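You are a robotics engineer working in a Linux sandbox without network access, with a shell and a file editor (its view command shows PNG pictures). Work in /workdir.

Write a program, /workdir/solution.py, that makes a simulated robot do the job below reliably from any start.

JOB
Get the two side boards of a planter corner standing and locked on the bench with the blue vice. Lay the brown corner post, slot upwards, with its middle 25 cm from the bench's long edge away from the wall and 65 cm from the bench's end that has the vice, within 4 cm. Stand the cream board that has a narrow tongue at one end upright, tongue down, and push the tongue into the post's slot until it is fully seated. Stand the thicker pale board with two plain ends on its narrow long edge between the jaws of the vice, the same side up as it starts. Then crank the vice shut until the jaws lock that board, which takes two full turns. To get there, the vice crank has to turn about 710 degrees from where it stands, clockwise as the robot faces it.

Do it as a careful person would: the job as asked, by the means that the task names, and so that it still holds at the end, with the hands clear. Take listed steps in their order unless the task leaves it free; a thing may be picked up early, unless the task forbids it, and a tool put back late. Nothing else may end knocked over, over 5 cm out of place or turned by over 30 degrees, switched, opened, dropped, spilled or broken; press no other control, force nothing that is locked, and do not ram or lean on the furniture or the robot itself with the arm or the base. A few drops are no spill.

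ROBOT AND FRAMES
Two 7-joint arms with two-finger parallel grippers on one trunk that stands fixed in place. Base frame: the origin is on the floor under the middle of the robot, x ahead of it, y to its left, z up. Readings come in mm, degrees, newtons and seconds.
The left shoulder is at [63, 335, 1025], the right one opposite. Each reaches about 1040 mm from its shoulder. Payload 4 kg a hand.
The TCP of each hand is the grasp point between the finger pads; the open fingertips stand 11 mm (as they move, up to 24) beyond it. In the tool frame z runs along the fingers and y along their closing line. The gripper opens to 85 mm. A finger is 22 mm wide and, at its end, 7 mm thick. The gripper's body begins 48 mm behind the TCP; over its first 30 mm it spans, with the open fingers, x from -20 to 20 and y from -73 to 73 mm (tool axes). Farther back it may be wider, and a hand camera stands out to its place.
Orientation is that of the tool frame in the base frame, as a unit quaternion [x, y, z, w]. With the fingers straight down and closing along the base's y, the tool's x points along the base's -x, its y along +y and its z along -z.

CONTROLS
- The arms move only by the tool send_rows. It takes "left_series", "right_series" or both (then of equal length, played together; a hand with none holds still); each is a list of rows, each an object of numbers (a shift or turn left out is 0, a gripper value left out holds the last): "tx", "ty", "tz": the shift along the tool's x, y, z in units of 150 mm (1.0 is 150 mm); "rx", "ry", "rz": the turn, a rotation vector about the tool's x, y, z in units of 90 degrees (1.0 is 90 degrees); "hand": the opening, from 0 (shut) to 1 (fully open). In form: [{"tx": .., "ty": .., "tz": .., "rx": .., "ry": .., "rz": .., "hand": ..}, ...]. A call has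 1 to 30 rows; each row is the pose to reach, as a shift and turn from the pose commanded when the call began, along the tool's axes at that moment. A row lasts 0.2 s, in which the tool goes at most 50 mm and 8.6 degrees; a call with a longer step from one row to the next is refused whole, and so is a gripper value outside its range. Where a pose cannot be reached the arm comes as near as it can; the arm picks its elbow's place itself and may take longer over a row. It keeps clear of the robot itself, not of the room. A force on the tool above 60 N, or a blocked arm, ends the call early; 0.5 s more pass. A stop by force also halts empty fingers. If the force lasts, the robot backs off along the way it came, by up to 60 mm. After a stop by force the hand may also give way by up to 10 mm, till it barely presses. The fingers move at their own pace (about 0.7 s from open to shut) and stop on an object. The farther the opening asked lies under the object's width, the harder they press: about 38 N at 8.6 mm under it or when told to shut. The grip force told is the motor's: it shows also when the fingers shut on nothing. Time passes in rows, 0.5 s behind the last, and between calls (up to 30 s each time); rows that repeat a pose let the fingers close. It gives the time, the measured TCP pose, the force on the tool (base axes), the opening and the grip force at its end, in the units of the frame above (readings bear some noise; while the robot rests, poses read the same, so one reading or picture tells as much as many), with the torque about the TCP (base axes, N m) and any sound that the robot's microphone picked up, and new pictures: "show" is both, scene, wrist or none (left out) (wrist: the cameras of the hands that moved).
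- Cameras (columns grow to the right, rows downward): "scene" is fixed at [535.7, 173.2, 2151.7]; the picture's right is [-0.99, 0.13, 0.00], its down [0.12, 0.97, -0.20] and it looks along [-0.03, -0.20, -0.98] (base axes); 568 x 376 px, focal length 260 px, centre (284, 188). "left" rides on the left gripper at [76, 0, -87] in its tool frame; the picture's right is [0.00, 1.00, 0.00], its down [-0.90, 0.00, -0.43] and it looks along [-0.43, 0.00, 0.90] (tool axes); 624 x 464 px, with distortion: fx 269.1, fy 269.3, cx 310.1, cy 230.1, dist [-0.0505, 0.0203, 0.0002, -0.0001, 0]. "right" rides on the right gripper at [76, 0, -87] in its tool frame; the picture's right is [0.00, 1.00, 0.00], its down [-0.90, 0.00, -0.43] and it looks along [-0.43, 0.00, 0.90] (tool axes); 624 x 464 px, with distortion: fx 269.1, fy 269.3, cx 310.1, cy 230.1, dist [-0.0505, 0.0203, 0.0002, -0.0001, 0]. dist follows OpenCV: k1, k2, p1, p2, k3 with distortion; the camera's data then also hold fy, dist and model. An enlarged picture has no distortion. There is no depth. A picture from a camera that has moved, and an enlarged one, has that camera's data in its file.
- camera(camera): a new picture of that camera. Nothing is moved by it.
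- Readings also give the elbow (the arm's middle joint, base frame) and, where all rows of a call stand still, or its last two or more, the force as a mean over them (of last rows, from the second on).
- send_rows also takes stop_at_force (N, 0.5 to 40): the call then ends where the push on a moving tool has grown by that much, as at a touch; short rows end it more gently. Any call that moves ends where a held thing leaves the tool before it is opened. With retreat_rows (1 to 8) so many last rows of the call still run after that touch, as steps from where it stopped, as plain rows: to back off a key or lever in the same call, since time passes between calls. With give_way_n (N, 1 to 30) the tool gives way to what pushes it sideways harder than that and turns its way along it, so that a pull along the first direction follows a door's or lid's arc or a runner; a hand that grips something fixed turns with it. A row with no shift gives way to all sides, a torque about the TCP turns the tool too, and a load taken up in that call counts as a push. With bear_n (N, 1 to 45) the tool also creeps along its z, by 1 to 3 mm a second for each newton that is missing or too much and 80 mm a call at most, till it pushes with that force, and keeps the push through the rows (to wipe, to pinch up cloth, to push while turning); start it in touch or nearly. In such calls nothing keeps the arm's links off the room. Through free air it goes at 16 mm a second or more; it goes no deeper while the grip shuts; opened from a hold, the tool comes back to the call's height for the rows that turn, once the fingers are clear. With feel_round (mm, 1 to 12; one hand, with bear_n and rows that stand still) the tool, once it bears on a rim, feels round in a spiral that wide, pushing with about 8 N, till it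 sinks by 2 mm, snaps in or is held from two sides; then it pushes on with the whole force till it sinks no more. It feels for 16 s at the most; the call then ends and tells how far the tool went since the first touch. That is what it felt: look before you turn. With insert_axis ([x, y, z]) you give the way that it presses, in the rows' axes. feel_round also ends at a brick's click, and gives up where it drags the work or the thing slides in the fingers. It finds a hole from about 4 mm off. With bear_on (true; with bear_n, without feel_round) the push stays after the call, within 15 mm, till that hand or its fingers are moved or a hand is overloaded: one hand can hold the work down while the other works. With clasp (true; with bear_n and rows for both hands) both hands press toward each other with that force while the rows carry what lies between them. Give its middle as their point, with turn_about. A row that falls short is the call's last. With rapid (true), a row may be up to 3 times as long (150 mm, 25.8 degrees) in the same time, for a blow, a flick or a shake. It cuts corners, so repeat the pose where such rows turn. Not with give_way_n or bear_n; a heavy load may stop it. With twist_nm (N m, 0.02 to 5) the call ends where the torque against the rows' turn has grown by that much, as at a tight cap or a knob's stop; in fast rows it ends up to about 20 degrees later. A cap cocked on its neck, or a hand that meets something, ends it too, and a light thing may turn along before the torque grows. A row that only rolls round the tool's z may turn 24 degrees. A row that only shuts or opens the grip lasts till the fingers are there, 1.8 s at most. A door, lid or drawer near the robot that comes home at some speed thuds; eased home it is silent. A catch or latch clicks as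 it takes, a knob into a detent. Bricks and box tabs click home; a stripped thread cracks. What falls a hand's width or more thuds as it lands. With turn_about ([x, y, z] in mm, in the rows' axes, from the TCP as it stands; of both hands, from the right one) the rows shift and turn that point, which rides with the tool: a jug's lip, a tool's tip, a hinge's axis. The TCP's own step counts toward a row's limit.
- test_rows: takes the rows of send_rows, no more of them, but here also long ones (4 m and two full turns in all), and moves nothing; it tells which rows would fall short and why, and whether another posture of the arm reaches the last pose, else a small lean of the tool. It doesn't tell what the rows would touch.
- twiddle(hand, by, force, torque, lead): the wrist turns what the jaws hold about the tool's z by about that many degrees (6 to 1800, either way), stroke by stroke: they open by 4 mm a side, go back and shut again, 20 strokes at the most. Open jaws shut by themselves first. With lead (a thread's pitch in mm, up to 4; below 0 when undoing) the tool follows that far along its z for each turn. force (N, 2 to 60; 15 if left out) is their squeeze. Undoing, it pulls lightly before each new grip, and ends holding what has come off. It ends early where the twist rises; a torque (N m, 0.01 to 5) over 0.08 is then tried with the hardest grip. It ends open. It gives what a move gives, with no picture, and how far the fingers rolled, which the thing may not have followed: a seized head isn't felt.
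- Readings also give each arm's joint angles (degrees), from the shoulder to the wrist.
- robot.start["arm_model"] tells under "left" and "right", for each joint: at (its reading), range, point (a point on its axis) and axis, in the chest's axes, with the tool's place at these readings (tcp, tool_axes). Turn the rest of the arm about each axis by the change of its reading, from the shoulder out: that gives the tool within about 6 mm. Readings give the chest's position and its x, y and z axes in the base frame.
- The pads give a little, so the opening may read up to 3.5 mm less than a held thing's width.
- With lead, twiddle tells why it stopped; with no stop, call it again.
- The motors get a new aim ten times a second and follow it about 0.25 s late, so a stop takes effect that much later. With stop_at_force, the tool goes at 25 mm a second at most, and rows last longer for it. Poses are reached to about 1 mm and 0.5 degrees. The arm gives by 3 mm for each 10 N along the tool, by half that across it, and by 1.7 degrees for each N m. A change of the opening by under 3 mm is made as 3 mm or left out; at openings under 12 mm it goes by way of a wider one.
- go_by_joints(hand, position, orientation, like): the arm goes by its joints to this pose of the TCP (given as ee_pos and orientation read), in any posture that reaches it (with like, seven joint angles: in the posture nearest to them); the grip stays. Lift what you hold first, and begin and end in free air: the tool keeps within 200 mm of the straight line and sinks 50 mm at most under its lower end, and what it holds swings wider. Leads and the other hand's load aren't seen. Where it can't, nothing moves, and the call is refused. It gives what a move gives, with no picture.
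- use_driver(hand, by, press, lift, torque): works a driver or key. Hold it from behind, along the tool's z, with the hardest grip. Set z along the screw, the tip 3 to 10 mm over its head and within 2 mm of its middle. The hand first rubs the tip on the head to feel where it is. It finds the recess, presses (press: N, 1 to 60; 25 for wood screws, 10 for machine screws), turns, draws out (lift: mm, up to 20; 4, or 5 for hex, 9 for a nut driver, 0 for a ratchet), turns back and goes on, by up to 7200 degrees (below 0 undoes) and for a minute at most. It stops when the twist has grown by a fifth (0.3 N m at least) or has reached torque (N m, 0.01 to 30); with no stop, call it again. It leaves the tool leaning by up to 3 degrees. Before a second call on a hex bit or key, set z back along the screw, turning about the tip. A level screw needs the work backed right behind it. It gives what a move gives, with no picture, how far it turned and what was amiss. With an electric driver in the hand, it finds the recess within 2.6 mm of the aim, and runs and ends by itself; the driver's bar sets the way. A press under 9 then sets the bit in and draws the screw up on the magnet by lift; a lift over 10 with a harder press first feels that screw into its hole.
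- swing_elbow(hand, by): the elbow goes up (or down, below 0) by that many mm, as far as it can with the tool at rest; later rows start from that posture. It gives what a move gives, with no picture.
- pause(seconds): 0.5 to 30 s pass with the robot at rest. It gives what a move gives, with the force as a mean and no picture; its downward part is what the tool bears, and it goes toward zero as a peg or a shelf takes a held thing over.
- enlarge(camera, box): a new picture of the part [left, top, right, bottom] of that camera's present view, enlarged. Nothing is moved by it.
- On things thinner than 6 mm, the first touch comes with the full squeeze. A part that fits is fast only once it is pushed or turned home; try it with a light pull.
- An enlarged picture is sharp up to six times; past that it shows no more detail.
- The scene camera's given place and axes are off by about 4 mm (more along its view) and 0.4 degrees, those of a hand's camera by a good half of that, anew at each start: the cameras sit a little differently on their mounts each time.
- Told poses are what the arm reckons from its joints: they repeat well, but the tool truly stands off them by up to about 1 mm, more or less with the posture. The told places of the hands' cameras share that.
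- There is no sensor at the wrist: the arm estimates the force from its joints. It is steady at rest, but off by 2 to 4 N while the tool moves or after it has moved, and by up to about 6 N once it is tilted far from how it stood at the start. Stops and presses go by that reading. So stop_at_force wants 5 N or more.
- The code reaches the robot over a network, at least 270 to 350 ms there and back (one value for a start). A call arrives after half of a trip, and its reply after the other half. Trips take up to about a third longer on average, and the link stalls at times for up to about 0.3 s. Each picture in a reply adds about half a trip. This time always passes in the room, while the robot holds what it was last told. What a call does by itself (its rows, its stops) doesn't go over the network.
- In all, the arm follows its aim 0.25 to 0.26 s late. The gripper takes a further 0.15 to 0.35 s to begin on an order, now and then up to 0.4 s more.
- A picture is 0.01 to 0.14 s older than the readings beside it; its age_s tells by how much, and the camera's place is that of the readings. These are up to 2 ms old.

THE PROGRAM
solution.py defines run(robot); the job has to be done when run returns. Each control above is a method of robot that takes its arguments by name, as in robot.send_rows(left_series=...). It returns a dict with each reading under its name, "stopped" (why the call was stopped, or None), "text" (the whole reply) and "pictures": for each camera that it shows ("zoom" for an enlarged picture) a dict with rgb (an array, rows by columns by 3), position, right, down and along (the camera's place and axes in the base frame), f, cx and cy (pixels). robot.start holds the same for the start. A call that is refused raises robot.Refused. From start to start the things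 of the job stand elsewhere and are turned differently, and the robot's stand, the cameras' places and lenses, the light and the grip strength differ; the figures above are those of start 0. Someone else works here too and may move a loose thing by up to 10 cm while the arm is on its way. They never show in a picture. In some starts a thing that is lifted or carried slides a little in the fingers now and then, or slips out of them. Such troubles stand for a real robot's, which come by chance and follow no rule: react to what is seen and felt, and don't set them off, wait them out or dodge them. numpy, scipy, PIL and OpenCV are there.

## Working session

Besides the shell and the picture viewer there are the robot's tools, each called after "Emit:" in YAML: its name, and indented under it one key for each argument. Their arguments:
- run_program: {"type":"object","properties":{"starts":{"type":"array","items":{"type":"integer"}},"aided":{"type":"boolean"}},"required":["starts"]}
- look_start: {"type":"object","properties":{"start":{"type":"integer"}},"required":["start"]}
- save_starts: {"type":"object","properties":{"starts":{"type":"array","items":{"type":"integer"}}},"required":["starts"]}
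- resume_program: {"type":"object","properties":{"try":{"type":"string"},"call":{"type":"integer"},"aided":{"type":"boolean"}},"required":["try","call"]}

Start 0 reads:
time_s: 0.0
left_ee_pos: [356.2, 123.3, 1238.1]
left_orientation: [-0.001, 1.0, 0.0, 0.001]
left_ft_force: [0.0, 0.0, 0.0]
left_ft_torque: [0.0, 0.0, 0.0]
left_gripper_width: 85.3
left_gripper_force: 0.1
left_joint angles: [30.5, 9.1, -5.6, 61.0, 1.0, 109.9, 144.2]
left_elbow: [120.0, 301.0, 1439.9]
right_ee_pos: [334.9, -171.3, 1238.1]
right_orientation: [0.0, 1.0, 0.0, 0.0]
right_ft_force: [0.0, 0.0, 0.0]
right_ft_torque: [0.0, 0.0, 0.0]
right_gripper_width: 85.3
right_gripper_force: 0.0
right_joint angles: [27.9, 2.8, -2.0, 68.2, 0.1, 109.0, 150.1]
right_elbow: [80.1, -325.0, 1445.2]
chest position: [-0.1, -0.1, 1024.7]
chest axes: [[1.0, -0.0004, 0.0], [0.0004, 1.0, 0.0], [0.0, 0.0, 1.0]]
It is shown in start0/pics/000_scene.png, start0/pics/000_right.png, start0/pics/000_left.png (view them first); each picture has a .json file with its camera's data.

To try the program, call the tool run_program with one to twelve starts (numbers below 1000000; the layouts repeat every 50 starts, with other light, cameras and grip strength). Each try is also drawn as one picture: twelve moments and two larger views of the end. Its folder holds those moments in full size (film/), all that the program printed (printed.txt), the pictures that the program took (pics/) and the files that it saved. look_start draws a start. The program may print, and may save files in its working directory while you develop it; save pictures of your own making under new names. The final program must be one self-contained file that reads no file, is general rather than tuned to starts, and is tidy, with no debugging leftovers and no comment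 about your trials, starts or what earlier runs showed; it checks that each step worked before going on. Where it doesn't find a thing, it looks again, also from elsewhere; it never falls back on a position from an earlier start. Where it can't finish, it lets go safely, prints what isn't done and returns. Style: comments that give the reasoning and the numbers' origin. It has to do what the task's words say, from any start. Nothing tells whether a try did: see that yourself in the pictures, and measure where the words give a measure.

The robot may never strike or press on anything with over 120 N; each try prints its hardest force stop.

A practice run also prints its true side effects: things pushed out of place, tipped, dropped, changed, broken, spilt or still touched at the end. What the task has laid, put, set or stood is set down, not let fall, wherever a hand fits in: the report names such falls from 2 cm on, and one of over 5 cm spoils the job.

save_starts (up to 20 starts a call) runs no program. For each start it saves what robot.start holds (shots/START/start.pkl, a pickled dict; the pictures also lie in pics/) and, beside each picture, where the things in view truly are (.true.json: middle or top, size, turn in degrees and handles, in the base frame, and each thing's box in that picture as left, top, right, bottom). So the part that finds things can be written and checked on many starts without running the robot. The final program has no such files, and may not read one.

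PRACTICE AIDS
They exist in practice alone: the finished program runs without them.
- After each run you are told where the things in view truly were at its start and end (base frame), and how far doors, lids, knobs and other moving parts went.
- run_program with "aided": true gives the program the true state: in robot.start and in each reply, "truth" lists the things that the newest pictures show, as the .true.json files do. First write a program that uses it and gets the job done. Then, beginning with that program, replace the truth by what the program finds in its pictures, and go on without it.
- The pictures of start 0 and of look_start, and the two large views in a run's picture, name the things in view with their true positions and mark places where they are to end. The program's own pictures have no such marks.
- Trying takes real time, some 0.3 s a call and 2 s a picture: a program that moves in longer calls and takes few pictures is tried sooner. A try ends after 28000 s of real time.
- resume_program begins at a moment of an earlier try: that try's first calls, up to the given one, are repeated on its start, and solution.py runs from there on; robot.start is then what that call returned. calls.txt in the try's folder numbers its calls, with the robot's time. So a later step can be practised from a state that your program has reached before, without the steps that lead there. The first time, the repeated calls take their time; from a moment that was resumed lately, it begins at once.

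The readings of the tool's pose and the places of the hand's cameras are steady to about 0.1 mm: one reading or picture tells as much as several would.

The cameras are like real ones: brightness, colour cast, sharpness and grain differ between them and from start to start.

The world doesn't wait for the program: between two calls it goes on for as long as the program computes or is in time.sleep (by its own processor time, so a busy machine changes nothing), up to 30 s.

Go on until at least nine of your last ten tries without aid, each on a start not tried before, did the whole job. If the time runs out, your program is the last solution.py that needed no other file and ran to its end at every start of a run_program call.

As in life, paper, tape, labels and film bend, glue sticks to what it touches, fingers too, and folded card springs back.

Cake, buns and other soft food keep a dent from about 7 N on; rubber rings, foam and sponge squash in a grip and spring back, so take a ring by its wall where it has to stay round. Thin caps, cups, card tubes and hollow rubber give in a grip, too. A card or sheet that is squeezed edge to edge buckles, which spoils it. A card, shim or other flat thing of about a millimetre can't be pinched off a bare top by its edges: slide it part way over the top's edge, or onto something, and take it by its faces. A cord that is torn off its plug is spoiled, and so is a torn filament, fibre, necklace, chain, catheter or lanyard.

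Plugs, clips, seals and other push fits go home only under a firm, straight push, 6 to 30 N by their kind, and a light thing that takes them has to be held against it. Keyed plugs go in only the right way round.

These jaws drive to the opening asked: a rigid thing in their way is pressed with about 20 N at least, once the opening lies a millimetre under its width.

```bash
cd /workdir; ls -laR . | head -50; for f in start0/pics/*.json; do echo $f; cat $f; echo; done; nproc; free -g; python3 -c "import cv2, scipy, numpy; print(cv2.__version__, scipy.__version__, numpy.__version__)"
```

```text
.:
total 16
drwxr-xr-x  4 agent agent 4096 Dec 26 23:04 .
drwxr-xr-x 22 root  root  4096 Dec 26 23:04 ..
drwxr-xr-x  2 agent agent 4096 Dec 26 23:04 pics
drwxr-xr-x  3 agent agent 4096 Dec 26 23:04 start0

./pics:
total 8
drwxr-xr-x 2 agent agent 4096 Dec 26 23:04 .
drwxr-xr-x 4 agent agent 4096 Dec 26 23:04 ..

./start0:
total 12
drwxr-xr-x 3 agent agent 4096 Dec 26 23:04 .
drwxr-xr-x 4 agent agent 4096 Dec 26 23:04 ..
drwxr-xr-x 2 agent agent 4096 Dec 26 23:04 pics

./start0/pics:
total 1104
drwxr-xr-x 2 agent agent   4096 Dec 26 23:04 .
drwxr-xr-x 3 agent agent   4096 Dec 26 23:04 ..
-rw-r--r-- 1 agent agent    272 Jan  1  1970 000_left.json
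-rw-r--r-- 1 agent agent 340201 Jan  1  1970 000_left.png
-rw-r--r-- 1 agent agent    271 Jan  1  1970 000_right.json
-rw-r--r-- 1 agent agent 434522 Jan  1  1970 000_right.png
-rw-r--r-- 1 agent agent    196 Jan  1  1970 000_scene.json
-rw-r--r-- 1 agent agent 324790 Jan  1  1970 000_scene.png
start0/pics/000_left.json
{"position": [279.7, 122.7, 1325.4], "right": [-0.003, 1.0, -0.0004], "down": [0.9017, 0.0028, 0.4325], "along": [0.4325, 0.0009, -0.9017], "f": 269.1, "cx": 310.1, "cy": 230.1, "fy": 269.3, "dist": [-0.0505, 0.0203, 0.0002, -0.0001, 0], "model": "radial", "age_s": 0.024}
start0/pics/000_right.json
{"position": [259.8, -171.1, 1323.7], "right": [0.0001, 1.0, -0.0003], "down": [0.9022, 0.0, 0.4314], "along": [0.4314, -0.0003, -0.9022], "f": 269.1, "cx": 310.1, "cy": 230.1, "fy": 269.3, "dist": [-0.0505, 0.0203, 0.0002, -0.0001, 0], "model": "radial", "age_s": 0.022}
start0/pics/000_scene.json
{"position": [535.7, 173.2, 2151.7], "right": [-0.9921, 0.1253, 0.0], "down": [0.1227, 0.9716, -0.2022], "along": [-0.0253, -0.2006, -0.9793], "f": 260.1, "cx": 284.0, "cy": 188.0, "age_s": 0.013}
2
               total        used        free      shared  buff/cache   available
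Mem:               3           0           3           0           0           3
Swap:              0           0           0
4.12.0 1.16.1 2.3.5
```

View /workdir/start0/pics/000_scene.png

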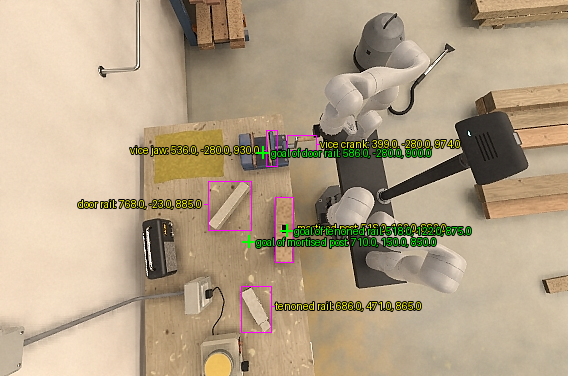

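View /workdir/start0/pics/000_right.png

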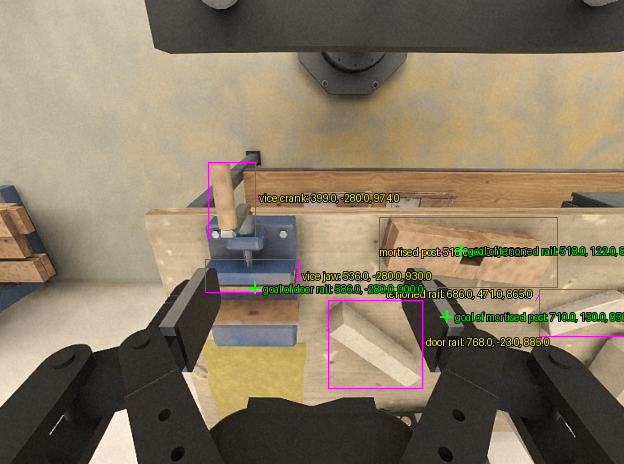

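View /workdir/start0/pics/000_left.png

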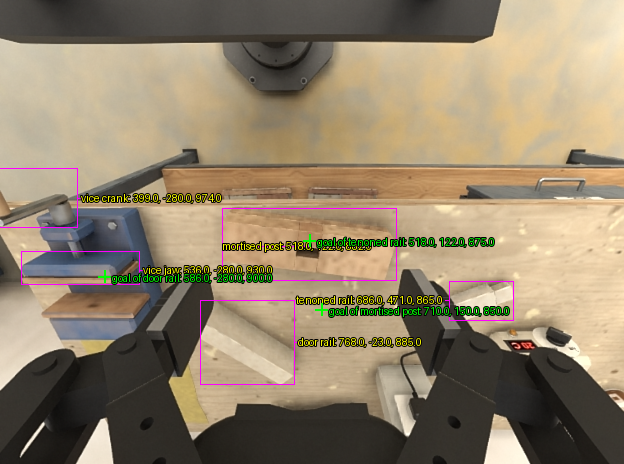

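Emit:
save_starts:
  starts: [0,1,2,3,4,5,6,7,8,9,10,11,12,13,14,15,16,17,18,19]

```text
shots/0: start.pkl, pics/000_scene.true.json, pics/000_right.true.json, pics/000_left.true.json
shots/1: start.pkl, pics/000_scene.true.json, pics/000_right.true.json, pics/000_left.true.json
shots/2: start.pkl, pics/000_scene.true.json, pics/000_right.true.json, pics/000_left.true.json
shots/3: start.pkl, pics/000_scene.true.json, pics/000_right.true.json, pics/000_left.true.json
shots/4: start.pkl, pics/000_scene.true.json, pics/000_right.true.json, pics/000_left.true.json
shots/5: start.pkl, pics/000_scene.true.json, pics/000_right.true.json, pics/000_left.true.json
shots/6: start.pkl, pics/000_scene.true.json, pics/000_right.true.json, pics/000_left.true.json
shots/7: start.pkl, pics/000_scene.true.json, pics/000_right.true.json, pics/000_left.true.json
shots/8: start.pkl, pics/000_scene.true.json, pics/000_right.true.json, pics/000_left.true.json
shots/9: start.pkl, pics/000_scene.true.json, pics/000_right.true.json, pics/000_left.true.json
shots/10: start.pkl, pics/000_scene.true.json, pics/000_right.true.json, pics/000_left.true.json
shots/11: start.pkl, pics/000_scene.true.json, pics/000_right.true.json, pics/000_left.true.json
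shots/12: start.pkl, pics/000_scene.true.json, pics/000_right.true.json, pics/000_left.true.json
shots/13: start.pkl, pics/000_scene.true.json, pics/000_right.true.json, pics/000_left.true.json
shots/14: start.pkl, pics/000_scene.true.json, pics/000_right.true.json, pics/000_left.true.json
shots/15: start.pkl, pics/000_scene.true.json, pics/000_right.true.json, pics/000_left.true.json
shots/16: start.pkl, pics/000_scene.true.json, pics/000_right.true.json, pics/000_left.true.json
shots/17: start.pkl, pics/000_scene.true.json, pics/000_right.true.json, pics/000_left.true.json
shots/18: start.pkl, pics/000_scene.true.json, pics/000_right.true.json, pics/000_left.true.json
shots/19: start.pkl, pics/000_scene.true.json, pics/000_right.true.json, pics/000_left.true.json
```

Emit:
look_start:
  start: 1

```text
time_s: 0.0
left_ee_pos: [308.9, 340.3, 1268.5]
left_orientation: [0.0, 1.0, 0.0, 0.0]
left_ft_force: [0.0, 0.0, 0.0]
left_ft_torque: [0.0, 0.0, 0.0]
left_gripper_width: 85.2
left_gripper_force: 0.2
left_joint angles: [78.8, -15.3, 54.6, 70.9, 14.0, 117.4, 161.3]
left_elbow: [47.1, 435.9, 1432.2]
right_ee_pos: [499.5, -335.6, 1129.1]
right_orientation: [0.0, 1.0, -0.001, 0.001]
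right_ft_force: [0.0, 0.0, 0.0]
right_ft_torque: [0.0, 0.0, 0.0]
right_gripper_width: 85.2
right_gripper_force: 0.1
right_joint angles: [39.2, 25.0, 66.6, 72.1, -22.9, 96.7, -157.6]
right_elbow: [207.9, -221.9, 1404.0]
chest position: [0.0, -0.1, 1024.9]
chest axes: [[1.0, 0.0, 0.0], [0.0, 1.0, 0.0], [0.0, 0.0, 1.0]]
pictures: runs/002_start1/pics/000_scene.png, runs/002_start1/pics/000_right.png, runs/002_start1/pics/000_left.png
```

```bash
cd /workdir; ls shots/0 shots/0/pics; cat shots/0/pics/000_scene.true.json; echo; cat shots/1/pics/000_scene.true.json; python3 -c "
import pickle
d=pickle.load(open('shots/0/start.pkl','rb'))
for k,v in d.items():
    if k=='pictures':
        for c,p in v.items(): print(c,{a:(b if a!='rgb' else b.shape) for a,b in p.items()})
    else: print(k,repr(v))
"
```

```text
shots/0:
pics
start.pkl

shots/0/pics:
000_left.json
000_left.png
000_left.true.json
000_right.json
000_right.png
000_right.true.json
000_scene.json
000_scene.png
000_scene.true.json
{"time_s": 0.0, "things": [{"name": "mortised post", "centre": [518.0, 122.0, 882.0], "size": [300.0, 80.0, 65.0], "yaw": -98.0, "tilt": 0, "foot_top_z": [850.0, 915.0], "box": [275, 197, 293, 262]}, {"name": "joinery bench top", "top": [830.0, 500.0, 850.0], "size": [1940.0, 690.0], "yaw": -90.0}, {"name": "tenoned rail", "centre": [686.0, 471.0, 865.0], "size": [198.0, 56.0, 30.0], "yaw": 115.0, "tilt": 0, "foot_top_z": [850.0, 880.0], "box": [241, 286, 271, 332]}, {"name": "mortise", "top": [518.0, 122.0, 875.0], "size": [40.0, 20.0], "yaw": -98.0}, {"name": "door rail", "centre": [768.0, -23.0, 885.0], "size": [260.0, 45.0, 70.0], "yaw": -133.0, "tilt": 0, "foot_top_z": [850.0, 920.0], "box": [208, 181, 251, 230]}, {"name": "vice jaws", "top": [586.0, -280.0, 900.0], "size": [150.0,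 60.0], "yaw": -90.0}, {"name": "vice crank", "centre": [399.0, -280.0, 974.0], "handles": [[360.0, -280.0, 1008.0]], "moves": "turns", "axis": [1.0, 0.0, 0.0], "pivot": [440.0, -280.0, 925.0], "now": 0.0, "shut_open": [0.0, 1800.0], "box": [287, 135, 316, 150]}, {"name": "vice jaw", "centre": [536.0, -280.0, 930.0], "moves": "slides", "axis": [1.0, 0.0, 0.0], "now": 0.0, "shut_open": [0.0, 50.0], "box": [266, 130, 277, 166]}]}
{"time_s": 0.0, "things": [{"name": "mortised post", "centre": [395.0, 494.0, 882.0], "size": [300.0, 80.0, 65.0], "yaw": 164.0, "tilt": 0, "foot_top_z": [850.0, 915.0], "box": [315, 147, 351, 254]}, {"name": "joinery bench top", "top": [198.0, 976.0, 850.0], "size": [1940.0, 690.0], "yaw": -45.0}, {"name": "tenoned rail", "centre": [101.0, 598.0, 865.0], "size": [198.0, 56.0, 30.0], "yaw": -53.0, "tilt": 0, "foot_top_z": [850.0, 880.0], "box": [320, 75, 373, 131]}, {"name": "mortise", "top": [395.0, 494.0, 875.0], "size": [40.0, 20.0], "yaw": 164.0}, {"name": "door rail", "centre": [515.0, 857.0, 885.0], "size": [260.0, 45.0, 70.0], "yaw": -64.0, "tilt": 0, "foot_top_z": [850.0, 920.0], "box": [422, 182, 507, 251]}, {"name": "vice jaws", "top": [577.0, 252.0, 900.0], "size": [150.0, 60.0], "yaw": -45.0}, {"name": "vice crank", "centre": [445.0, 120.0, 974.0], "handles": [[417.0, 92.0, 1008.0]], "moves": "turns", "axis": [0.71, 0.71, 0.0], "pivot": [474.0, 148.0, 925.0], "now": 0.0, "shut_open": [0.0, 1800.0], "box": [177, 218, 225, 255]}, {"name": "vice jaw", "centre": [542.0, 216.0, 930.0], "moves": "slides", "axis": [0.71, 0.71, 0.0], "now": 0.0, "shut_open": [0.0, 50.0], "box": [225, 241, 270, 298]}]}stopped None
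text 'time_s: 0.0\nleft_ee_pos: [356.2, 123.3, 1238.1]\nleft_orientation: [-0.001, 1.0, 0.0, 0.001]\nleft_ft_force: [0.0, 0.0, 0.0]\nleft_ft_torque: [0.0, 0.0, 0.0]\nleft_gripper_width: 85.3\nleft_gripper_force: 0.1\nleft_joint angles: [30.5, 9.1, -5.6, 61.0, 1.0, 109.9, 144.2]\nleft_elbow: [120.0, 301.0, 1439.9]\nright_ee_pos: [334.9, -171.3, 1238.1]\nright_orientation: [0.0, 1.0, 0.0, 0.0]\nright_ft_force: [0.0, 0.0, 0.0]\nright_ft_torque: [0.0, 0.0, 0.0]\nright_gripper_width: 85.3\nright_gripper_force: 0.0\nright_joint angles: [27.9, 2.8, -2.0, 68.2, 0.1, 109.0, 150.1]\nright_elbow: [80.1, -325.0, 1445.2]\nchest position: [-0.1, -0.1, 1024.7]\nchest axes: [[1.0, -0.0004, 0.0], [0.0004, 1.0, 0.0], [0.0, 0.0, 1.0]]'
time_s 0.0
left_ee_pos [356.2, 123.3, 1238.1]
left_orientation [-0.001, 1.0, 0.0, 0.001]
left_ft_force [0.0, 0.0, 0.0]
left_ft_torque [0.0, 0.0, 0.0]
left_gripper_width 85.3
left_gripper_force 0.1
left_joint angles [30.5, 9.1, -5.6, 61.0, 1.0, 109.9, 144.2]
left_elbow [120.0, 301.0, 1439.9]
right_ee_pos [334.9, -171.3, 1238.1]
right_orientation [0.0, 1.0, 0.0, 0.0]
right_ft_force [0.0, 0.0, 0.0]
right_ft_torque [0.0, 0.0, 0.0]
right_gripper_width 85.3
right_gripper_force 0.0
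right_joint angles [27.9, 2.8, -2.0, 68.2, 0.1, 109.0, 150.1]
right_elbow [80.1, -325.0, 1445.2]
chest position [-0.1, -0.1, 1024.7]
chest axes [[1.0, -0.0004, 0.0], [0.0004, 1.0, 0.0], [0.0, 0.0, 1.0]]
scene {'position': array([ 535.7,  173.2, 2151.7]), 'right': array([-0.9921,  0.1253,  0.    ]), 'down': array([ 0.1227,  0.9716, -0.2022]), 'along': array([-0.0253, -0.2006, -0.9793]), 'f': 260.1, 'cx': 284.0, 'cy': 188.0, 'age_s': 0.013, 'rgb': (376, 568, 3)}
right {'position': array([ 259.8, -171.1, 1323.7]), 'right': array([ 1.e-04,  1.e+00, -3.e-04]), 'down': array([0.9022, 0.    , 0.4314]), 'along': array([ 4.314e-01, -3.000e-04, -9.022e-01]), 'f': 269.1, 'cx': 310.1, 'cy': 230.1, 'fy': 269.3, 'dist': array([-0.0505,  0.0203,  0.0002, -0.0001,  0.    ]), 'model': 'radial', 'age_s': 0.022, 'rgb': (464, 624, 3)}
left {'position': array([ 279.7,  122.7, 1325.4]), 'right': array([-3.e-03,  1.e+00, -4.e-04]), 'down': array([0.9017, 0.0028, 0.4325]), 'along': array([ 4.325e-01,  9.000e-04, -9.017e-01]), 'f': 269.1, 'cx': 310.1, 'cy': 230.1, 'fy': 269.3, 'dist': array([-0.0505,  0.0203,  0.0002, -0.0001,  0.    ]), 'model': 'radial', 'age_s': 0.024, 'rgb': (464, 624, 3)}
arm_model {'left': {'at': [30.5, 9.11, -5.56, 61.01, 0.98, 109.86, 144.19], 'range': [[-175.0, 175.0], [-126.0, 126.0], [-175.0, 175.0], [2.0, 145.0], [-175.0, 175.0], [-117.0, 117.0], [-175.0, 175.0]], 'point': [[60.0, 330.0, -128.4], [62.7, 334.6, 0.0], [94.7, 323.2, 207.7], [119.6, 301.2, 415.6], [275.0, 181.7, 486.7], [355.9, 123.5, 522.7], [356.0, 123.3, 355.3]], 'axis': [[0.0, 0.0, -1.0], [0.5076, 0.8616, 0.0], [0.1364, -0.0803, 0.9874], [0.5876, 0.809, -0.0153], [0.7637, -0.5483, 0.3407], [0.583, 0.8125, 0.0007], [0.0012, 0.0, -1.0]], 'slides': [False, False, False, False, False, False, False], 'tcp':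 [356.1, 123.3, 213.2], 'tool_axes': [[-1.0, -0.0026, -0.0012], [-0.0026, 1.0, 0.0], [0.0012, 0.0, -1.0]]}, 'right': {'at': [27.94, 2.8, -1.97, 68.17, 0.08, 109.02, 150.1], 'range': [[-175.0, 175.0], [-126.0, 126.0], [-175.0, 175.0], [2.0, 145.0], [-175.0, 175.0], [-117.0, 117.0], [-175.0, 175.0]], 'point': [[60.0, -330.0, -128.4], [62.5, -334.7, 0.0], [74.6, -335.6, 210.1], [80.5, -325.2, 420.3], [248.2, -221.6, 488.2], [334.9, -171.5, 522.8], [334.8, -171.3, 355.3]], 'axis': [[0.0, 0.0, 1.0], [-0.4685, 0.8835, 0.0], [-0.0432, -0.0229, -0.9988], [-0.4986, 0.8668, 0.0017], [-0.8198, -0.4709, -0.326], [-0.4982, 0.8671, 0.0003], [0.0, -0.0003, 1.0]], 'slides': [False, False, False, False, False, False, False], 'tcp': [334.8, -171.3, 213.3], 'tool_axes': [[-1.0, 0.0004, 0.0], [0.0004, 1.0, 0.0003], [0.0, 0.0003, -1.0]]}}
```

Emit:
save_starts:
  starts: [20,21,22,23,24,25,26,27,28,29,30,31,32,33,34,35,36,37,38,39]

```text
shots/20: start.pkl, pics/000_scene.true.json, pics/000_right.true.json, pics/000_left.true.json
shots/21: start.pkl, pics/000_scene.true.json, pics/000_right.true.json, pics/000_left.true.json
shots/22: start.pkl, pics/000_scene.true.json, pics/000_right.true.json, pics/000_left.true.json
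shots/23: start.pkl, pics/000_scene.true.json, pics/000_right.true.json, pics/000_left.true.json
shots/24: start.pkl, pics/000_scene.true.json, pics/000_right.true.json, pics/000_left.true.json
shots/25: start.pkl, pics/000_scene.true.json, pics/000_right.true.json, pics/000_left.true.json
shots/26: start.pkl, pics/000_scene.true.json, pics/000_right.true.json, pics/000_left.true.json
shots/27: start.pkl, pics/000_scene.true.json, pics/000_right.true.json, pics/000_left.true.json
shots/28: start.pkl, pics/000_scene.true.json, pics/000_right.true.json, pics/000_left.true.json
shots/29: start.pkl, pics/000_scene.true.json, pics/000_right.true.json, pics/000_left.true.json
shots/30: start.pkl, pics/000_scene.true.json, pics/000_right.true.json, pics/000_left.true.json
shots/31: start.pkl, pics/000_scene.true.json, pics/000_right.true.json, pics/000_left.true.json
shots/32: start.pkl, pics/000_scene.true.json, pics/000_right.true.json, pics/000_left.true.json
shots/33: start.pkl, pics/000_scene.true.json, pics/000_right.true.json, pics/000_left.true.json
shots/34: start.pkl, pics/000_scene.true.json, pics/000_right.true.json, pics/000_left.true.json
shots/35: start.pkl, pics/000_scene.true.json, pics/000_right.true.json, pics/000_left.true.json
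shots/36: start.pkl, pics/000_scene.true.json, pics/000_right.true.json, pics/000_left.true.json
shots/37: start.pkl, pics/000_scene.true.json, pics/000_right.true.json, pics/000_left.true.json
shots/38: start.pkl, pics/000_scene.true.json, pics/000_right.true.json, pics/000_left.true.json
shots/39: start.pkl, pics/000_scene.true.json, pics/000_right.true.json, pics/000_left.true.json
```

```bash
cd /workdir; mkdir -p dev view; cat > dev/lay.py <<'E'
import json,pickle,numpy as np,glob
for s in range(40):
    T={}
    for c in ['scene','left','right']:
        for t in json.load(open(f'shots/{s}/pics/000_{c}.true.json'))['things']: T.setdefault(t['name'],t)
    d=pickle.load(open(f'shots/{s}/start.pkl','rb'))
    b=T['joinery bench top']
    a=np.radians(b['yaw']); 
    cr=T['vice crank']; ax=np.array(cr['axis'][:2]); 
    e=np.array([np.cos(a),np.sin(a)]); n=np.array([-e[1],e[0]])
    def B(p): 
        q=np.array(p[:2])-np.array(b['top'][:2]); return '(%4d,%4d)'%(q@-e+970,q@n+345)
    def f(nm): 
        t=T.get(nm)
        if not t: return 'none'
        return '%s %4d [%4d %4d] t%d'%(B(t['centre']),(t['yaw']-b['yaw']+180)%360-180,t['centre'][0],t['centre'][1],t['tilt'])
    print(s,'yaw',b['yaw'],b['top'][2],'rob',B([0,0]),'post',f('mortised post'),'ten',f('tenoned rail'),'door',f('door rail'),'piv',B(cr['pivot']),cr['pivot'],cr['handles'][0][2], set(T)-{'mortised post','joinery bench top','tenoned rail','mortise','door rail','vice jaws','vice crank','vice jaw'})
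    if s==0: S0={k:v.get('size') for k,v in T.items()}
    for k,v in T.items():
        if v.get('size')!=S0.get(k): print('   size',k,v.get('size'))
E
python3 dev/lay.py
python3 - <<'E'
from PIL import Image
for k in range(4):
    im=Image.new('RGB',(568*3,376*4))
    for i in range(12):
        s=k*12+i
        if s<40: im.paste(Image.open(f'/workdir/shots/{s}/pics/000_scene.png'),(568*(i%3),376*(i//3)))
    im.save(f'/workdir/view/sc{k}.png')
E
```

```text
0 yaw -90.0 850.0 rob ( 470,-485) post ( 592,  33)   -8 [ 518  122] t0 ten ( 941, 201) -155 [ 686  471] t0 door ( 447, 282)  -43 [ 768  -23] t0 piv ( 190, -45) [440.0, -280.0, 925.0] 1008.0 set()
1 yaw -45.0 850.0 rob ( 419,-485) post ( 489, 143) -151 [ 395  494] t0 ten ( 771,   9)   -8 [ 101  598] t0 door ( 661, 485)  -19 [ 515  857] t0 piv ( 189, -45) [474.0, 148.0, 925.0] 1008.0 set()
2 yaw -90.0 850.0 rob ( 470,-485) post ( 487, 157)   -6 [ 643   17] t0 ten ( 746, 282)   14 [ 767  276] t0 door ( 469, 432)  179 [ 917   -1] t0 piv ( 190, -45) [440.0, -280.0, 925.0] 1008.0 set()
3 yaw -90.0 850.0 rob ( 520,-535) post ( 447, 124)   15 [ 660  -73] t0 ten ( 781, 212) -104 [ 747  261] t0 door ( 466, 350) -134 [ 886  -54] t0 piv ( 190, -45) [490.0, -330.0, 925.0] 1008.0 set()
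4 yaw -90.0 850.0 rob ( 420,-485) post ( 749, 192)    7 [ 677  329] t0 ten (1053, 149)   33 [ 634  633] t0 door ( 579, 371) -149 [ 856  159] t0 piv ( 190, -45) [440.0, -230.0, 925.0] 1008.0 set()
5 yaw -90.0 850.0 rob ( 520,-435) post ( 400, 224)  -79 [ 660 -120] t0 ten ( 856, 260) -151 [ 695  336] t0 door ( 550, 430)  -78 [ 865   30] t0 piv ( 190, -45) [390.0, -330.0, 925.0] 1008.0 set()
6 yaw -90.0 850.0 rob ( 620,-435) post ( 478, 138)  -34 [ 574 -142] t0 ten (1023,  89)  152 [ 524  403] t0 door ( 427, 483)  175 [ 918 -193] t0 piv ( 190, -45) [390.0, -430.0, 925.0] 1008.0 set()
7 yaw -90.0 850.0 rob ( 470,-485) post ( 546,  15)    7 [ 500   76] t0 ten (1071,  20)  178 [ 505  601] t0 door ( 554, 217)   67 [ 703   84] t0 piv ( 190, -45) [440.0, -280.0, 925.0] 1008.0 set()
8 yaw -90.0 850.0 rob ( 520,-435) post ( 787, 158)   -8 [ 593  267] t0 ten (1049, 124)  -81 [ 559  529] t0 door ( 492, 216)   90 [ 652  -28] t0 piv ( 190, -45) [390.0, -330.0, 925.0] 1008.0 set()
9 yaw -45.0 850.0 rob ( 470,-484) post ( 510, 139)  137 [ 413  470] t0 ten ( 810, 181)   -5 [ 230  712] t0 door ( 615, 400) -145 [ 523  729] t0 piv ( 190, -44) [509.0, 113.0, 925.0] 1008.0 set()
10 yaw -90.0 850.0 rob ( 470,-485) post ( 437,  93)   58 [ 579  -33] t0 ten ( 804,  17)  166 [ 502  334] t0 door ( 666, 353)  -58 [ 838  196] t0 piv ( 190, -45) [440.0, -280.0, 925.0] 1008.0 set()
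11 yaw -90.0 850.0 rob ( 520,-485) post ( 587,  47)  168 [ 532   67] t0 ten (1047, 132)  131 [ 617  527] t0 door ( 582, 302)  119 [ 787   62] t0 piv ( 190, -45) [440.0, -330.0, 925.0] 1008.0 set()
12 yaw -90.0 850.0 rob ( 520,-485) post ( 765, 160) -105 [ 645  245] t0 ten (1051, 112) -144 [ 597  531] t0 door ( 575, 412)   11 [ 897   55] t0 piv ( 190, -45) [440.0, -330.0, 925.0] 1008.0 set()
13 yaw -45.0 850.0 rob ( 470,-484) post ( 472, 120)  -99 [ 426  429] t0 ten ( 989,  71)   18 [  26  760] t0 door ( 344, 379)   89 [ 700  522] t0 piv ( 190, -44) [509.0, 113.0, 925.0] 1008.0 set()
14 yaw -90.0 850.0 rob ( 720,-435) post ( 471,  96)  -12 [ 532 -249] t0 ten (1136, 142)  -53 [ 577  416] t0 door ( 614, 387) -140 [ 822 -106] t0 piv ( 190, -45) [390.0, -530.0, 925.0] 1008.0 set()Traceback (most recent call last):
  File "/workdir/dev/lay.py", line 7, in <module>
    b=T['joinery bench top']
      ~^^^^^^^^^^^^^^^^^^^^^
KeyError: 'joinery bench top'
```

View /workdir/view/sc0.png

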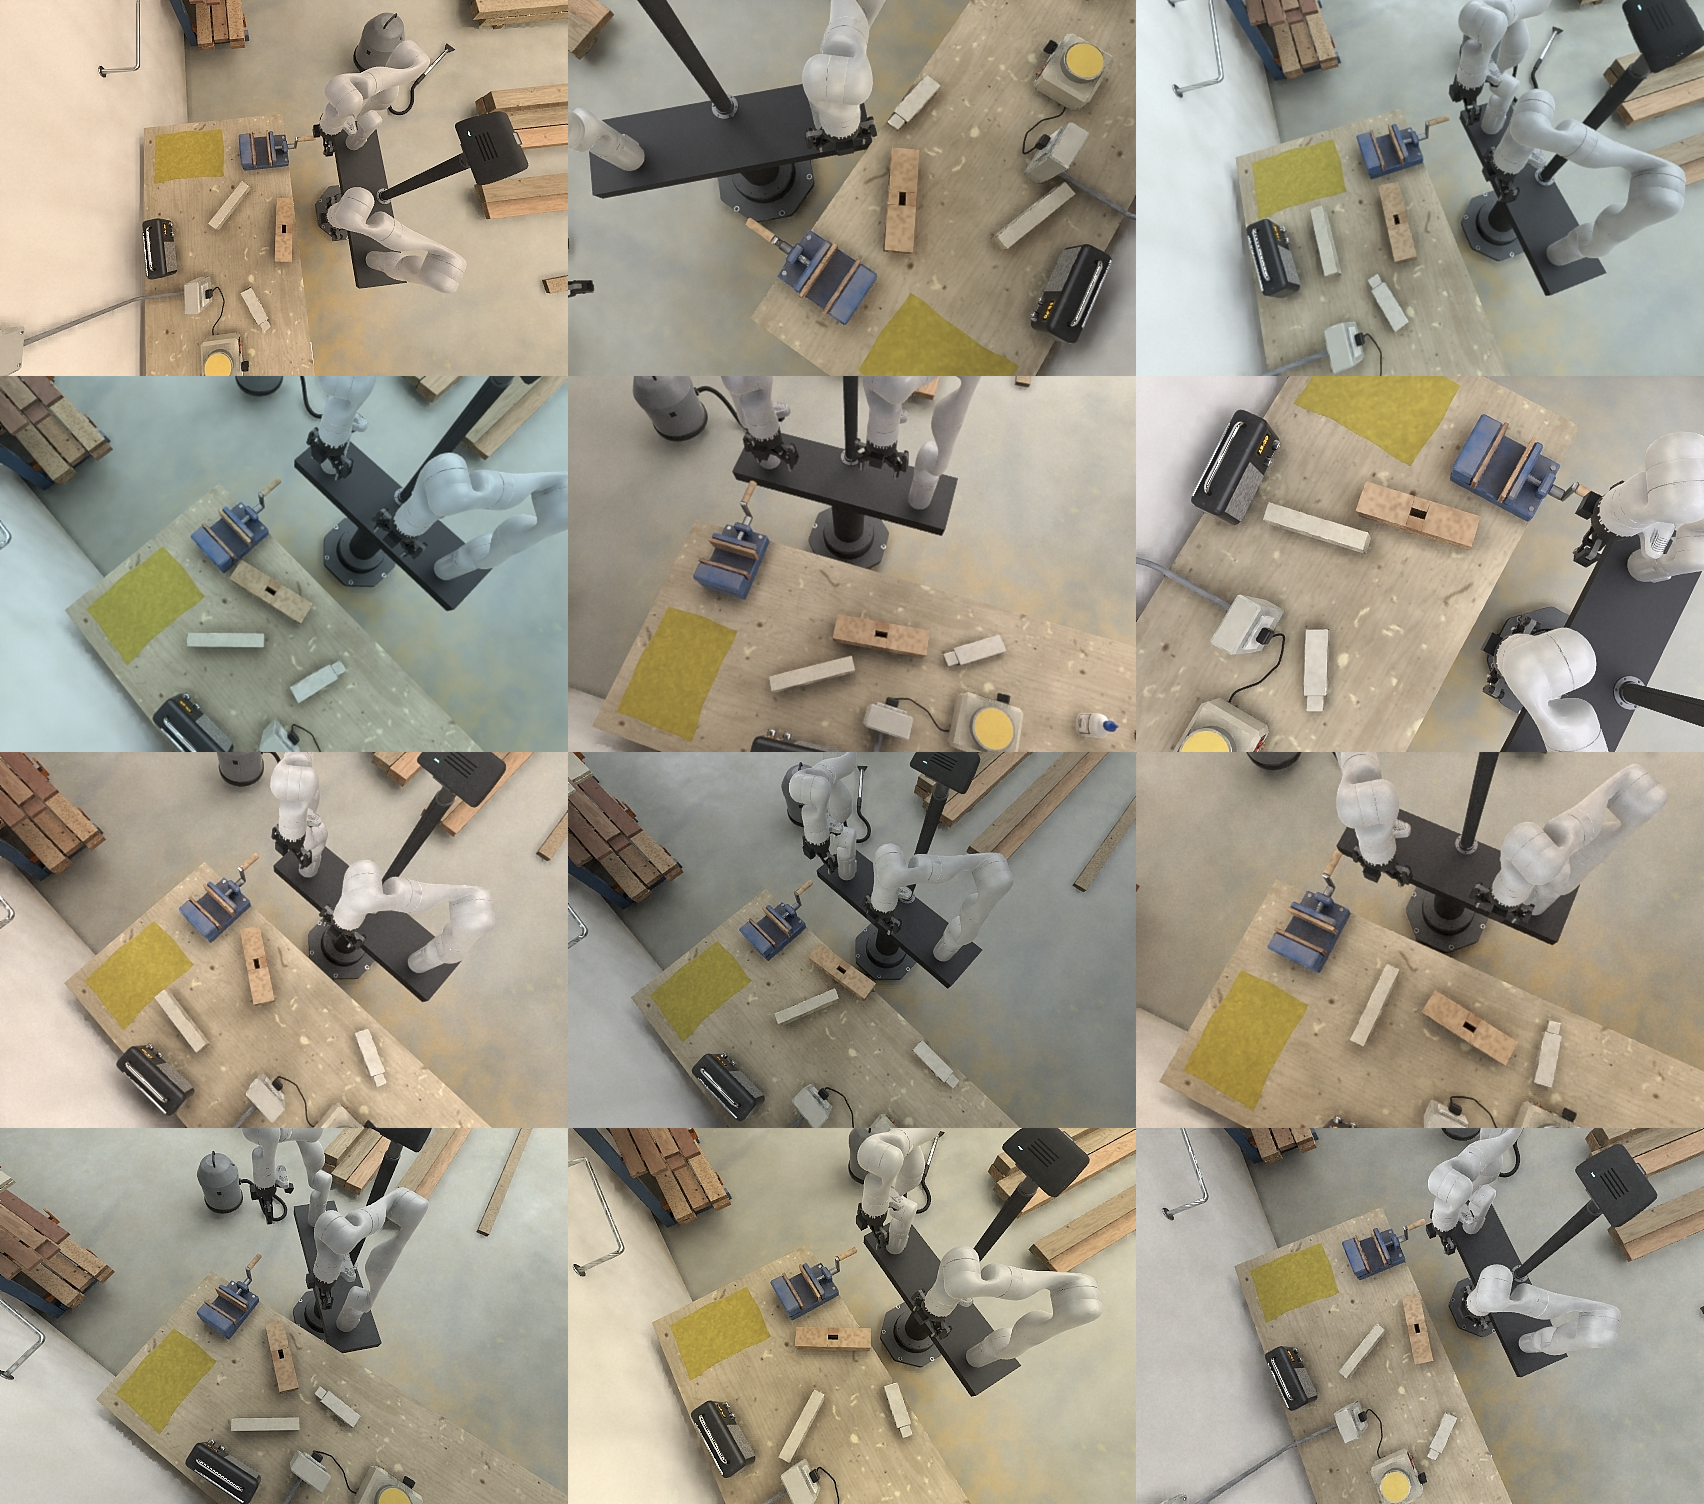

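```bash
cd /workdir; cat > dev/lay.py <<'E'
import json,pickle,numpy as np,glob
def truth(s):
    T={}
    for c in ['scene','left','right']:
        for t in json.load(open(f'/workdir/shots/{s}/pics/000_{c}.true.json'))['things']: T.setdefault(t['name'],t)
    return T
if __name__=='__main__':
  for s in range(40):
    T=truth(s)
    d=pickle.load(open(f'shots/{s}/start.pkl','rb'))
    cr=T['vice crank']; n=np.array(cr['axis'][:2]); n/=np.linalg.norm(n); e=np.array([-n[1],n[0]])
    o=np.array(cr['pivot'][:2])+45*n-190*e
    yaw=np.degrees(np.arctan2(n[1],n[0]))
    def B(p): 
        q=np.array(p[:2])-o; return '(%4d,%4d)'%(q@n,q@e)
    def f(nm): 
        t=T.get(nm)
        if not t: return 'none'
        return '%s %4d'%(B(t['centre']),(t['yaw']-yaw+180)%360-180)+(' TILT' if t['tilt'] else '')
    sc=[t['name'] for t in json.load(open(f'/workdir/shots/{s}/pics/000_scene.true.json'))['things']]
    print(s,'yaw %d'%yaw,'rob',B([0,0]),'post',f('mortised post'),'ten',f('tenoned rail'),'door',f('door rail'),cr['pivot'],cr['handles'][0][2], 'missing',{'mortised post','joinery bench top','tenoned rail','mortise','door rail','vice jaws','vice crank','vice jaw'}-set(sc), 'f',d['pictures']['scene']['f'],d['pictures']['scene']['rgb'].shape[:2],d['pictures']['left']['f'],d['pictures']['left']['rgb'].shape[:2],d['pictures']['scene']['position'])
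    if s==0: S0={k:v.get('size') for k,v in T.items()}
    for k,v in T.items():
        if v.get('size')!=S0.get(k): print('   size',k,v.get('size'))
E
python3 dev/lay.py
```

```text
0 yaw 0 rob (-485, 470) post (  33, 592)  -98 ten ( 201, 941)  115 door ( 283, 447) -133 [440.0, -280.0, 925.0] 1008.0 missing set() f 260.1 (376, 568) 269.1 (464, 624) [ 535.7  173.2 2151.7]
1 yaw 45 rob (-484, 420) post ( 143, 490)  119 ten (   9, 771)  -98 door ( 485, 662) -109 [474.0, 148.0, 925.0] 1008.0 missing set() f 472.7 (376, 568) 269.1 (464, 624) [ 621.6  297.8 2249. ]
2 yaw 0 rob (-485, 470) post ( 158, 487)  -96 ten ( 282, 746)  -76 door ( 432, 469)   89 [440.0, -280.0, 925.0] 1008.0 missing set() f 313.2 (376, 568) 269.1 (464, 624) [ 674.7  360.6 2033.5]
3 yaw 0 rob (-535, 520) post ( 125, 447)  -75 ten ( 212, 781)  166 door ( 351, 466)  136 [490.0, -330.0, 925.0] 1008.0 missing set() f 330.4 (376, 568) 269.1 (464, 624) [ 755.1   92.3 2069.4]
4 yaw 0 rob (-485, 420) post ( 192, 749)  -83 ten ( 149,1053)  -57 door ( 371, 579)  121 [440.0, -230.0, 925.0] 1008.0 missing set() f 393.5 (376, 568) 269.1 (464, 624) [ 927.9  309.  2172.4]
5 yaw 0 rob (-435, 520) post ( 225, 400) -169 ten ( 260, 856)  119 door ( 430, 550) -168 [390.0, -330.0, 925.0] 1008.0 missing set() f 516.5 (376, 568) 269.1 (464, 624) [ 517.6  139.2 2158.9]
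6 yaw 0 rob (-435, 620) post ( 139, 478) -124 ten (  89,1023)   62 door ( 483, 427)   85 [390.0, -430.0, 925.0] 1008.0 missing set() f 326.9 (376, 568) 269.1 (464, 624) [ 698.1  110.3 2152.3]
7 yaw 0 rob (-485, 470) post (  15, 546)  -83 ten (  20,1071)   88 door ( 218, 554)  -23 [440.0, -280.0, 925.0] 1008.0 missing set() f 304.2 (376, 568) 269.1 (464, 624) [ 726.8  360.9 2147.4]
8 yaw 0 rob (-435, 520) post ( 158, 787)  -98 ten ( 124,1049) -171 door ( 217, 492)    0 [390.0, -330.0, 925.0] 1008.0 missing set() f 385.4 (376, 568) 269.1 (464, 624) [ 671.2  127.9 2137.9]
9 yaw 45 rob (-484, 470) post ( 139, 510)   47 ten ( 181, 810)  -95 door ( 400, 615)  125 [509.0, 113.0, 925.0] 1008.0 missing set() f 282.5 (376, 568) 269.1 (464, 624) [ 460.7  772.9 2077.8]
10 yaw 0 rob (-485, 470) post (  94, 437)  -32 ten (  17, 804)   76 door ( 353, 666) -148 [440.0, -280.0, 925.0] 1008.0 missing set() f 308.5 (376, 568) 269.1 (464, 624) [ 681.7  275.8 2096.9]
11 yaw 0 rob (-485, 520) post (  47, 587)   78 ten ( 132,1047)   41 door ( 302, 582)   29 [440.0, -330.0, 925.0] 1008.0 missing set() f 297.9 (376, 568) 269.1 (464, 624) [ 567.9  195.  2186.5]
12 yaw 0 rob (-485, 520) post ( 160, 765)  165 ten ( 112,1051)  126 door ( 412, 575)  -79 [440.0, -330.0, 925.0] 1008.0 missing set() f 380.4 (376, 568) 269.1 (464, 624) [ 524.   216.7 2218.8]
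13 yaw 45 rob (-484, 470) post ( 119, 472)  171 ten (  70, 989)  -72 door ( 379, 344)   -1 [509.0, 113.0, 925.0] 1008.0 missing set() f 370.3 (376, 568) 269.1 (464, 624) [ 109.7  442.4 2183.9]
14 yaw 0 rob (-435, 720) post (  97, 471) -102 ten ( 142,1136) -143 door ( 387, 614)  130 [390.0, -530.0, 925.0] 1008.0 missing set() f 276.7 (376, 568) 269.1 (464, 624) [ 704.3  220.  2141.2]
15 yaw 0 rob (-485, 470) post (  69, 474)   91 ten (  75, 764) -163 door ( 314, 603) -164 [440.0, -280.0, 925.0] 1008.0 missing {'joinery bench top'} f 333.5 (376, 568) 269.1 (464, 624) [ 679.1  341.7 2023.9]
16 yaw 0 rob (-485, 470) post ( 112, 344)  -11 ten ( 212, 833)   89 door ( 394, 628) -121 [440.0, -280.0, 925.0] 1008.0 missing set() f 350.9 (376, 568) 269.1 (464, 624) [ 479.1  255.  2116.8]
17 yaw 0 rob (-485, 470) post (  77, 494)   -2 ten ( 200, 692)   24 door ( 388, 435)  -79 [440.0, -280.0, 925.0] 1008.0 missing set() f 338.0 (376, 568) 269.1 (464, 624) [ 637.   328.6 1997.5]
18 yaw 45 rob (-435, 470) post ( 110, 659)    2 ten ( 146, 962) -180 door ( 432, 612)  -90 [474.0, 78.0, 925.0] 1008.0 missing set() f 348.8 (376, 568) 269.1 (464, 624) [ 355.2  611.8 2149.3]
19 yaw 0 rob (-535, 520) post (  71, 478)  -51 ten ( 220, 741)  162 door ( 401, 318)    1 [490.0, -330.0, 925.0] 1008.0 missing {'joinery bench top'} f 372.4 (376, 568) 269.1 (464, 624) [ 510.9  296.5 2040.4]
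20 yaw 45 rob (-484, 470) post (  27, 684)  -84 ten ( 181, 951)  170 door ( 404, 507)   56 [509.0, 113.0, 925.0] 1008.0 missing {'vice jaw'} f 301.6 (376, 568) 269.1 (464, 624) [ 313.2  765.5 2198.5]
21 yaw 45 rob (-484, 470) post ( 123, 608)  158 ten (  41, 998)   67 door ( 476, 596)  -98 [509.0, 113.0, 925.0] 1008.0 missing set() f 321.2 (376, 568) 269.1 (464, 624) [ 343.2  782.8 2257. ]
22 yaw 0 rob (-535, 520) post ( 124, 644)    9 ten (  60,1104) -129 door ( 260, 424)  152 [490.0, -330.0, 925.0] 1008.0 missing set() f 297.9 (376, 568) 269.1 (464, 624) [ 775.9  371.2 2152.9]
23 yaw 0 rob (-485, 420) post ( 101, 467)   99 ten ( 108,1031)  155 door ( 497, 513)  112 [440.0, -230.0, 925.0] 1008.0 missing set() f 310.0 (376, 568) 269.1 (464, 624) [ 987.2  378.3 2149.6]
24 yaw 45 rob (-435, 470) post ( 117, 535) -123 ten ( 184, 859) -152 door ( 423, 554)    8 [474.0, 78.0, 925.0] 1008.0 missing {'vice jaw'} f 321.3 (376, 568) 269.1 (464, 624) [ 394.4  773.5 2166.7]
25 yaw 45 rob (-484, 470) post ( 130, 673)  125 ten ( 121, 947) -169 door ( 329, 568)  -88 [509.0, 113.0, 925.0] 1008.0 missing {'vice jaw'} f 375.0 (376, 568) 269.1 (464, 624) [ 424.3  517.7 2212.5]
26 yaw 45 rob (-435, 470) post ( 103, 479) -116 ten ( 167, 793)  -54 door ( 386, 402)  169 [474.0, 78.0, 925.0] 1008.0 missing {'vice jaw'} f 358.9 (376, 568) 269.1 (464, 624) [ 229.6  594.4 2178.8]
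27 yaw 0 rob (-485, 470) post (  90, 771)   83 ten ( 249, 770)  -73 door ( 270, 505)    9 [440.0, -280.0, 925.0] 1008.0 missing set() f 317.6 (376, 568) 269.1 (464, 624) [ 693.2  376.  2057.4]
28 yaw 0 rob (-535, 470) post ( 184, 487)   95 ten (  43, 934)  141 door ( 390, 674)   96 [490.0, -280.0, 925.0] 1008.0 missing set() f 351.2 (376, 568) 269.1 (464, 624) [ 591.7  214.8 2152.9]
29 yaw 0 rob (-485, 470) post ( 136, 716)  -52 ten (  85, 991)   48 door ( 424, 676)  -50 [440.0, -280.0, 925.0] 1008.0 missing set() f 339.0 (376, 568) 269.1 (464, 624) [ 701.9  268.8 2216.5]
30 yaw 45 rob (-435, 470) post ( 228, 530)   52 ten ( 219, 799) -163 door ( 484, 474)  -45 [474.0, 78.0, 925.0] 1008.0 missing set() f 331.7 (376, 568) 269.1 (464, 624) [ 388.1  563.5 2214. ]
31 yaw 0 rob (-485, 470) post ( 193, 491) -150 ten ( 234, 750)  -89 door ( 436, 510)  114 [440.0, -280.0, 925.0] 1008.0 missing set() f 385.1 (376, 568) 269.1 (464, 624) [ 472.3  259.  2098.1]
32 yaw 0 rob (-485, 420) post ( 118, 420) -174 ten ( 181, 840)  118 door ( 287, 595)   30 [440.0, -230.0, 925.0] 1008.0 missing set() f 283.2 (376, 568) 269.1 (464, 624) [ 698.   255.4 2102.2]
33 yaw 0 rob (-535, 470) post ( 118, 447) -172 ten ( 115,1015)   66 door ( 265, 696)  -40 [490.0, -280.0, 925.0] 1008.0 missing set() f 315.6 (376, 568) 269.1 (464, 624) [ 619.5  188.1 2175.1]
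34 yaw 0 rob (-485, 470) post (  36, 653)   86 ten ( 109,1194)  -41 door ( 443, 388)  -13 [440.0, -280.0, 925.0] 1008.0 missing set() f 410.4 (376, 568) 269.1 (464, 624) [ 952.1  361.6 2246. ]
35 yaw 0 rob (-485, 420) post (  94, 477)   90 ten ( 141, 939)  -85 door ( 292, 481)   77 [440.0, -230.0, 925.0] 1008.0 missing set() f 271.5 (376, 568) 269.1 (464, 624) [ 657.   324.1 2115.8]
36 yaw 0 rob (-485, 470) post (  10, 478)   88 ten ( 204, 929) -141 door ( 293, 657)  -15 [440.0, -280.0, 925.0] 1008.0 missing set() f 270.8 (376, 568) 269.1 (464, 624) [ 773.1  373.5 2083.3]
37 yaw 0 rob (-535, 470) post ( 143, 502)  -98 ten ( 223, 876)  102 door ( 345, 627)   57 [490.0, -280.0, 925.0] 1008.0 missing set() f 291.2 (376, 568) 269.1 (464, 624) [ 702.7  334.3 2105.7]
38 yaw 45 rob (-535, 520) post ( 189, 499)   88 ten ( 258, 842) -125 door ( 397, 642) -156 [580.0, 113.0, 925.0] 1008.0 missing {'vice jaw'} f 337.3 (376, 568) 269.1 (464, 624) [ 247.   768.8 2172.1]
39 yaw 45 rob (-435, 470) post ( 143, 680)   75 ten (  77,1012)  148 door ( 375, 613)  131 [474.0, 78.0, 925.0] 1008.0 missing set() f 430.7 (376, 568) 269.1 (464, 624) [  11.5  315.5 2233.4]
```

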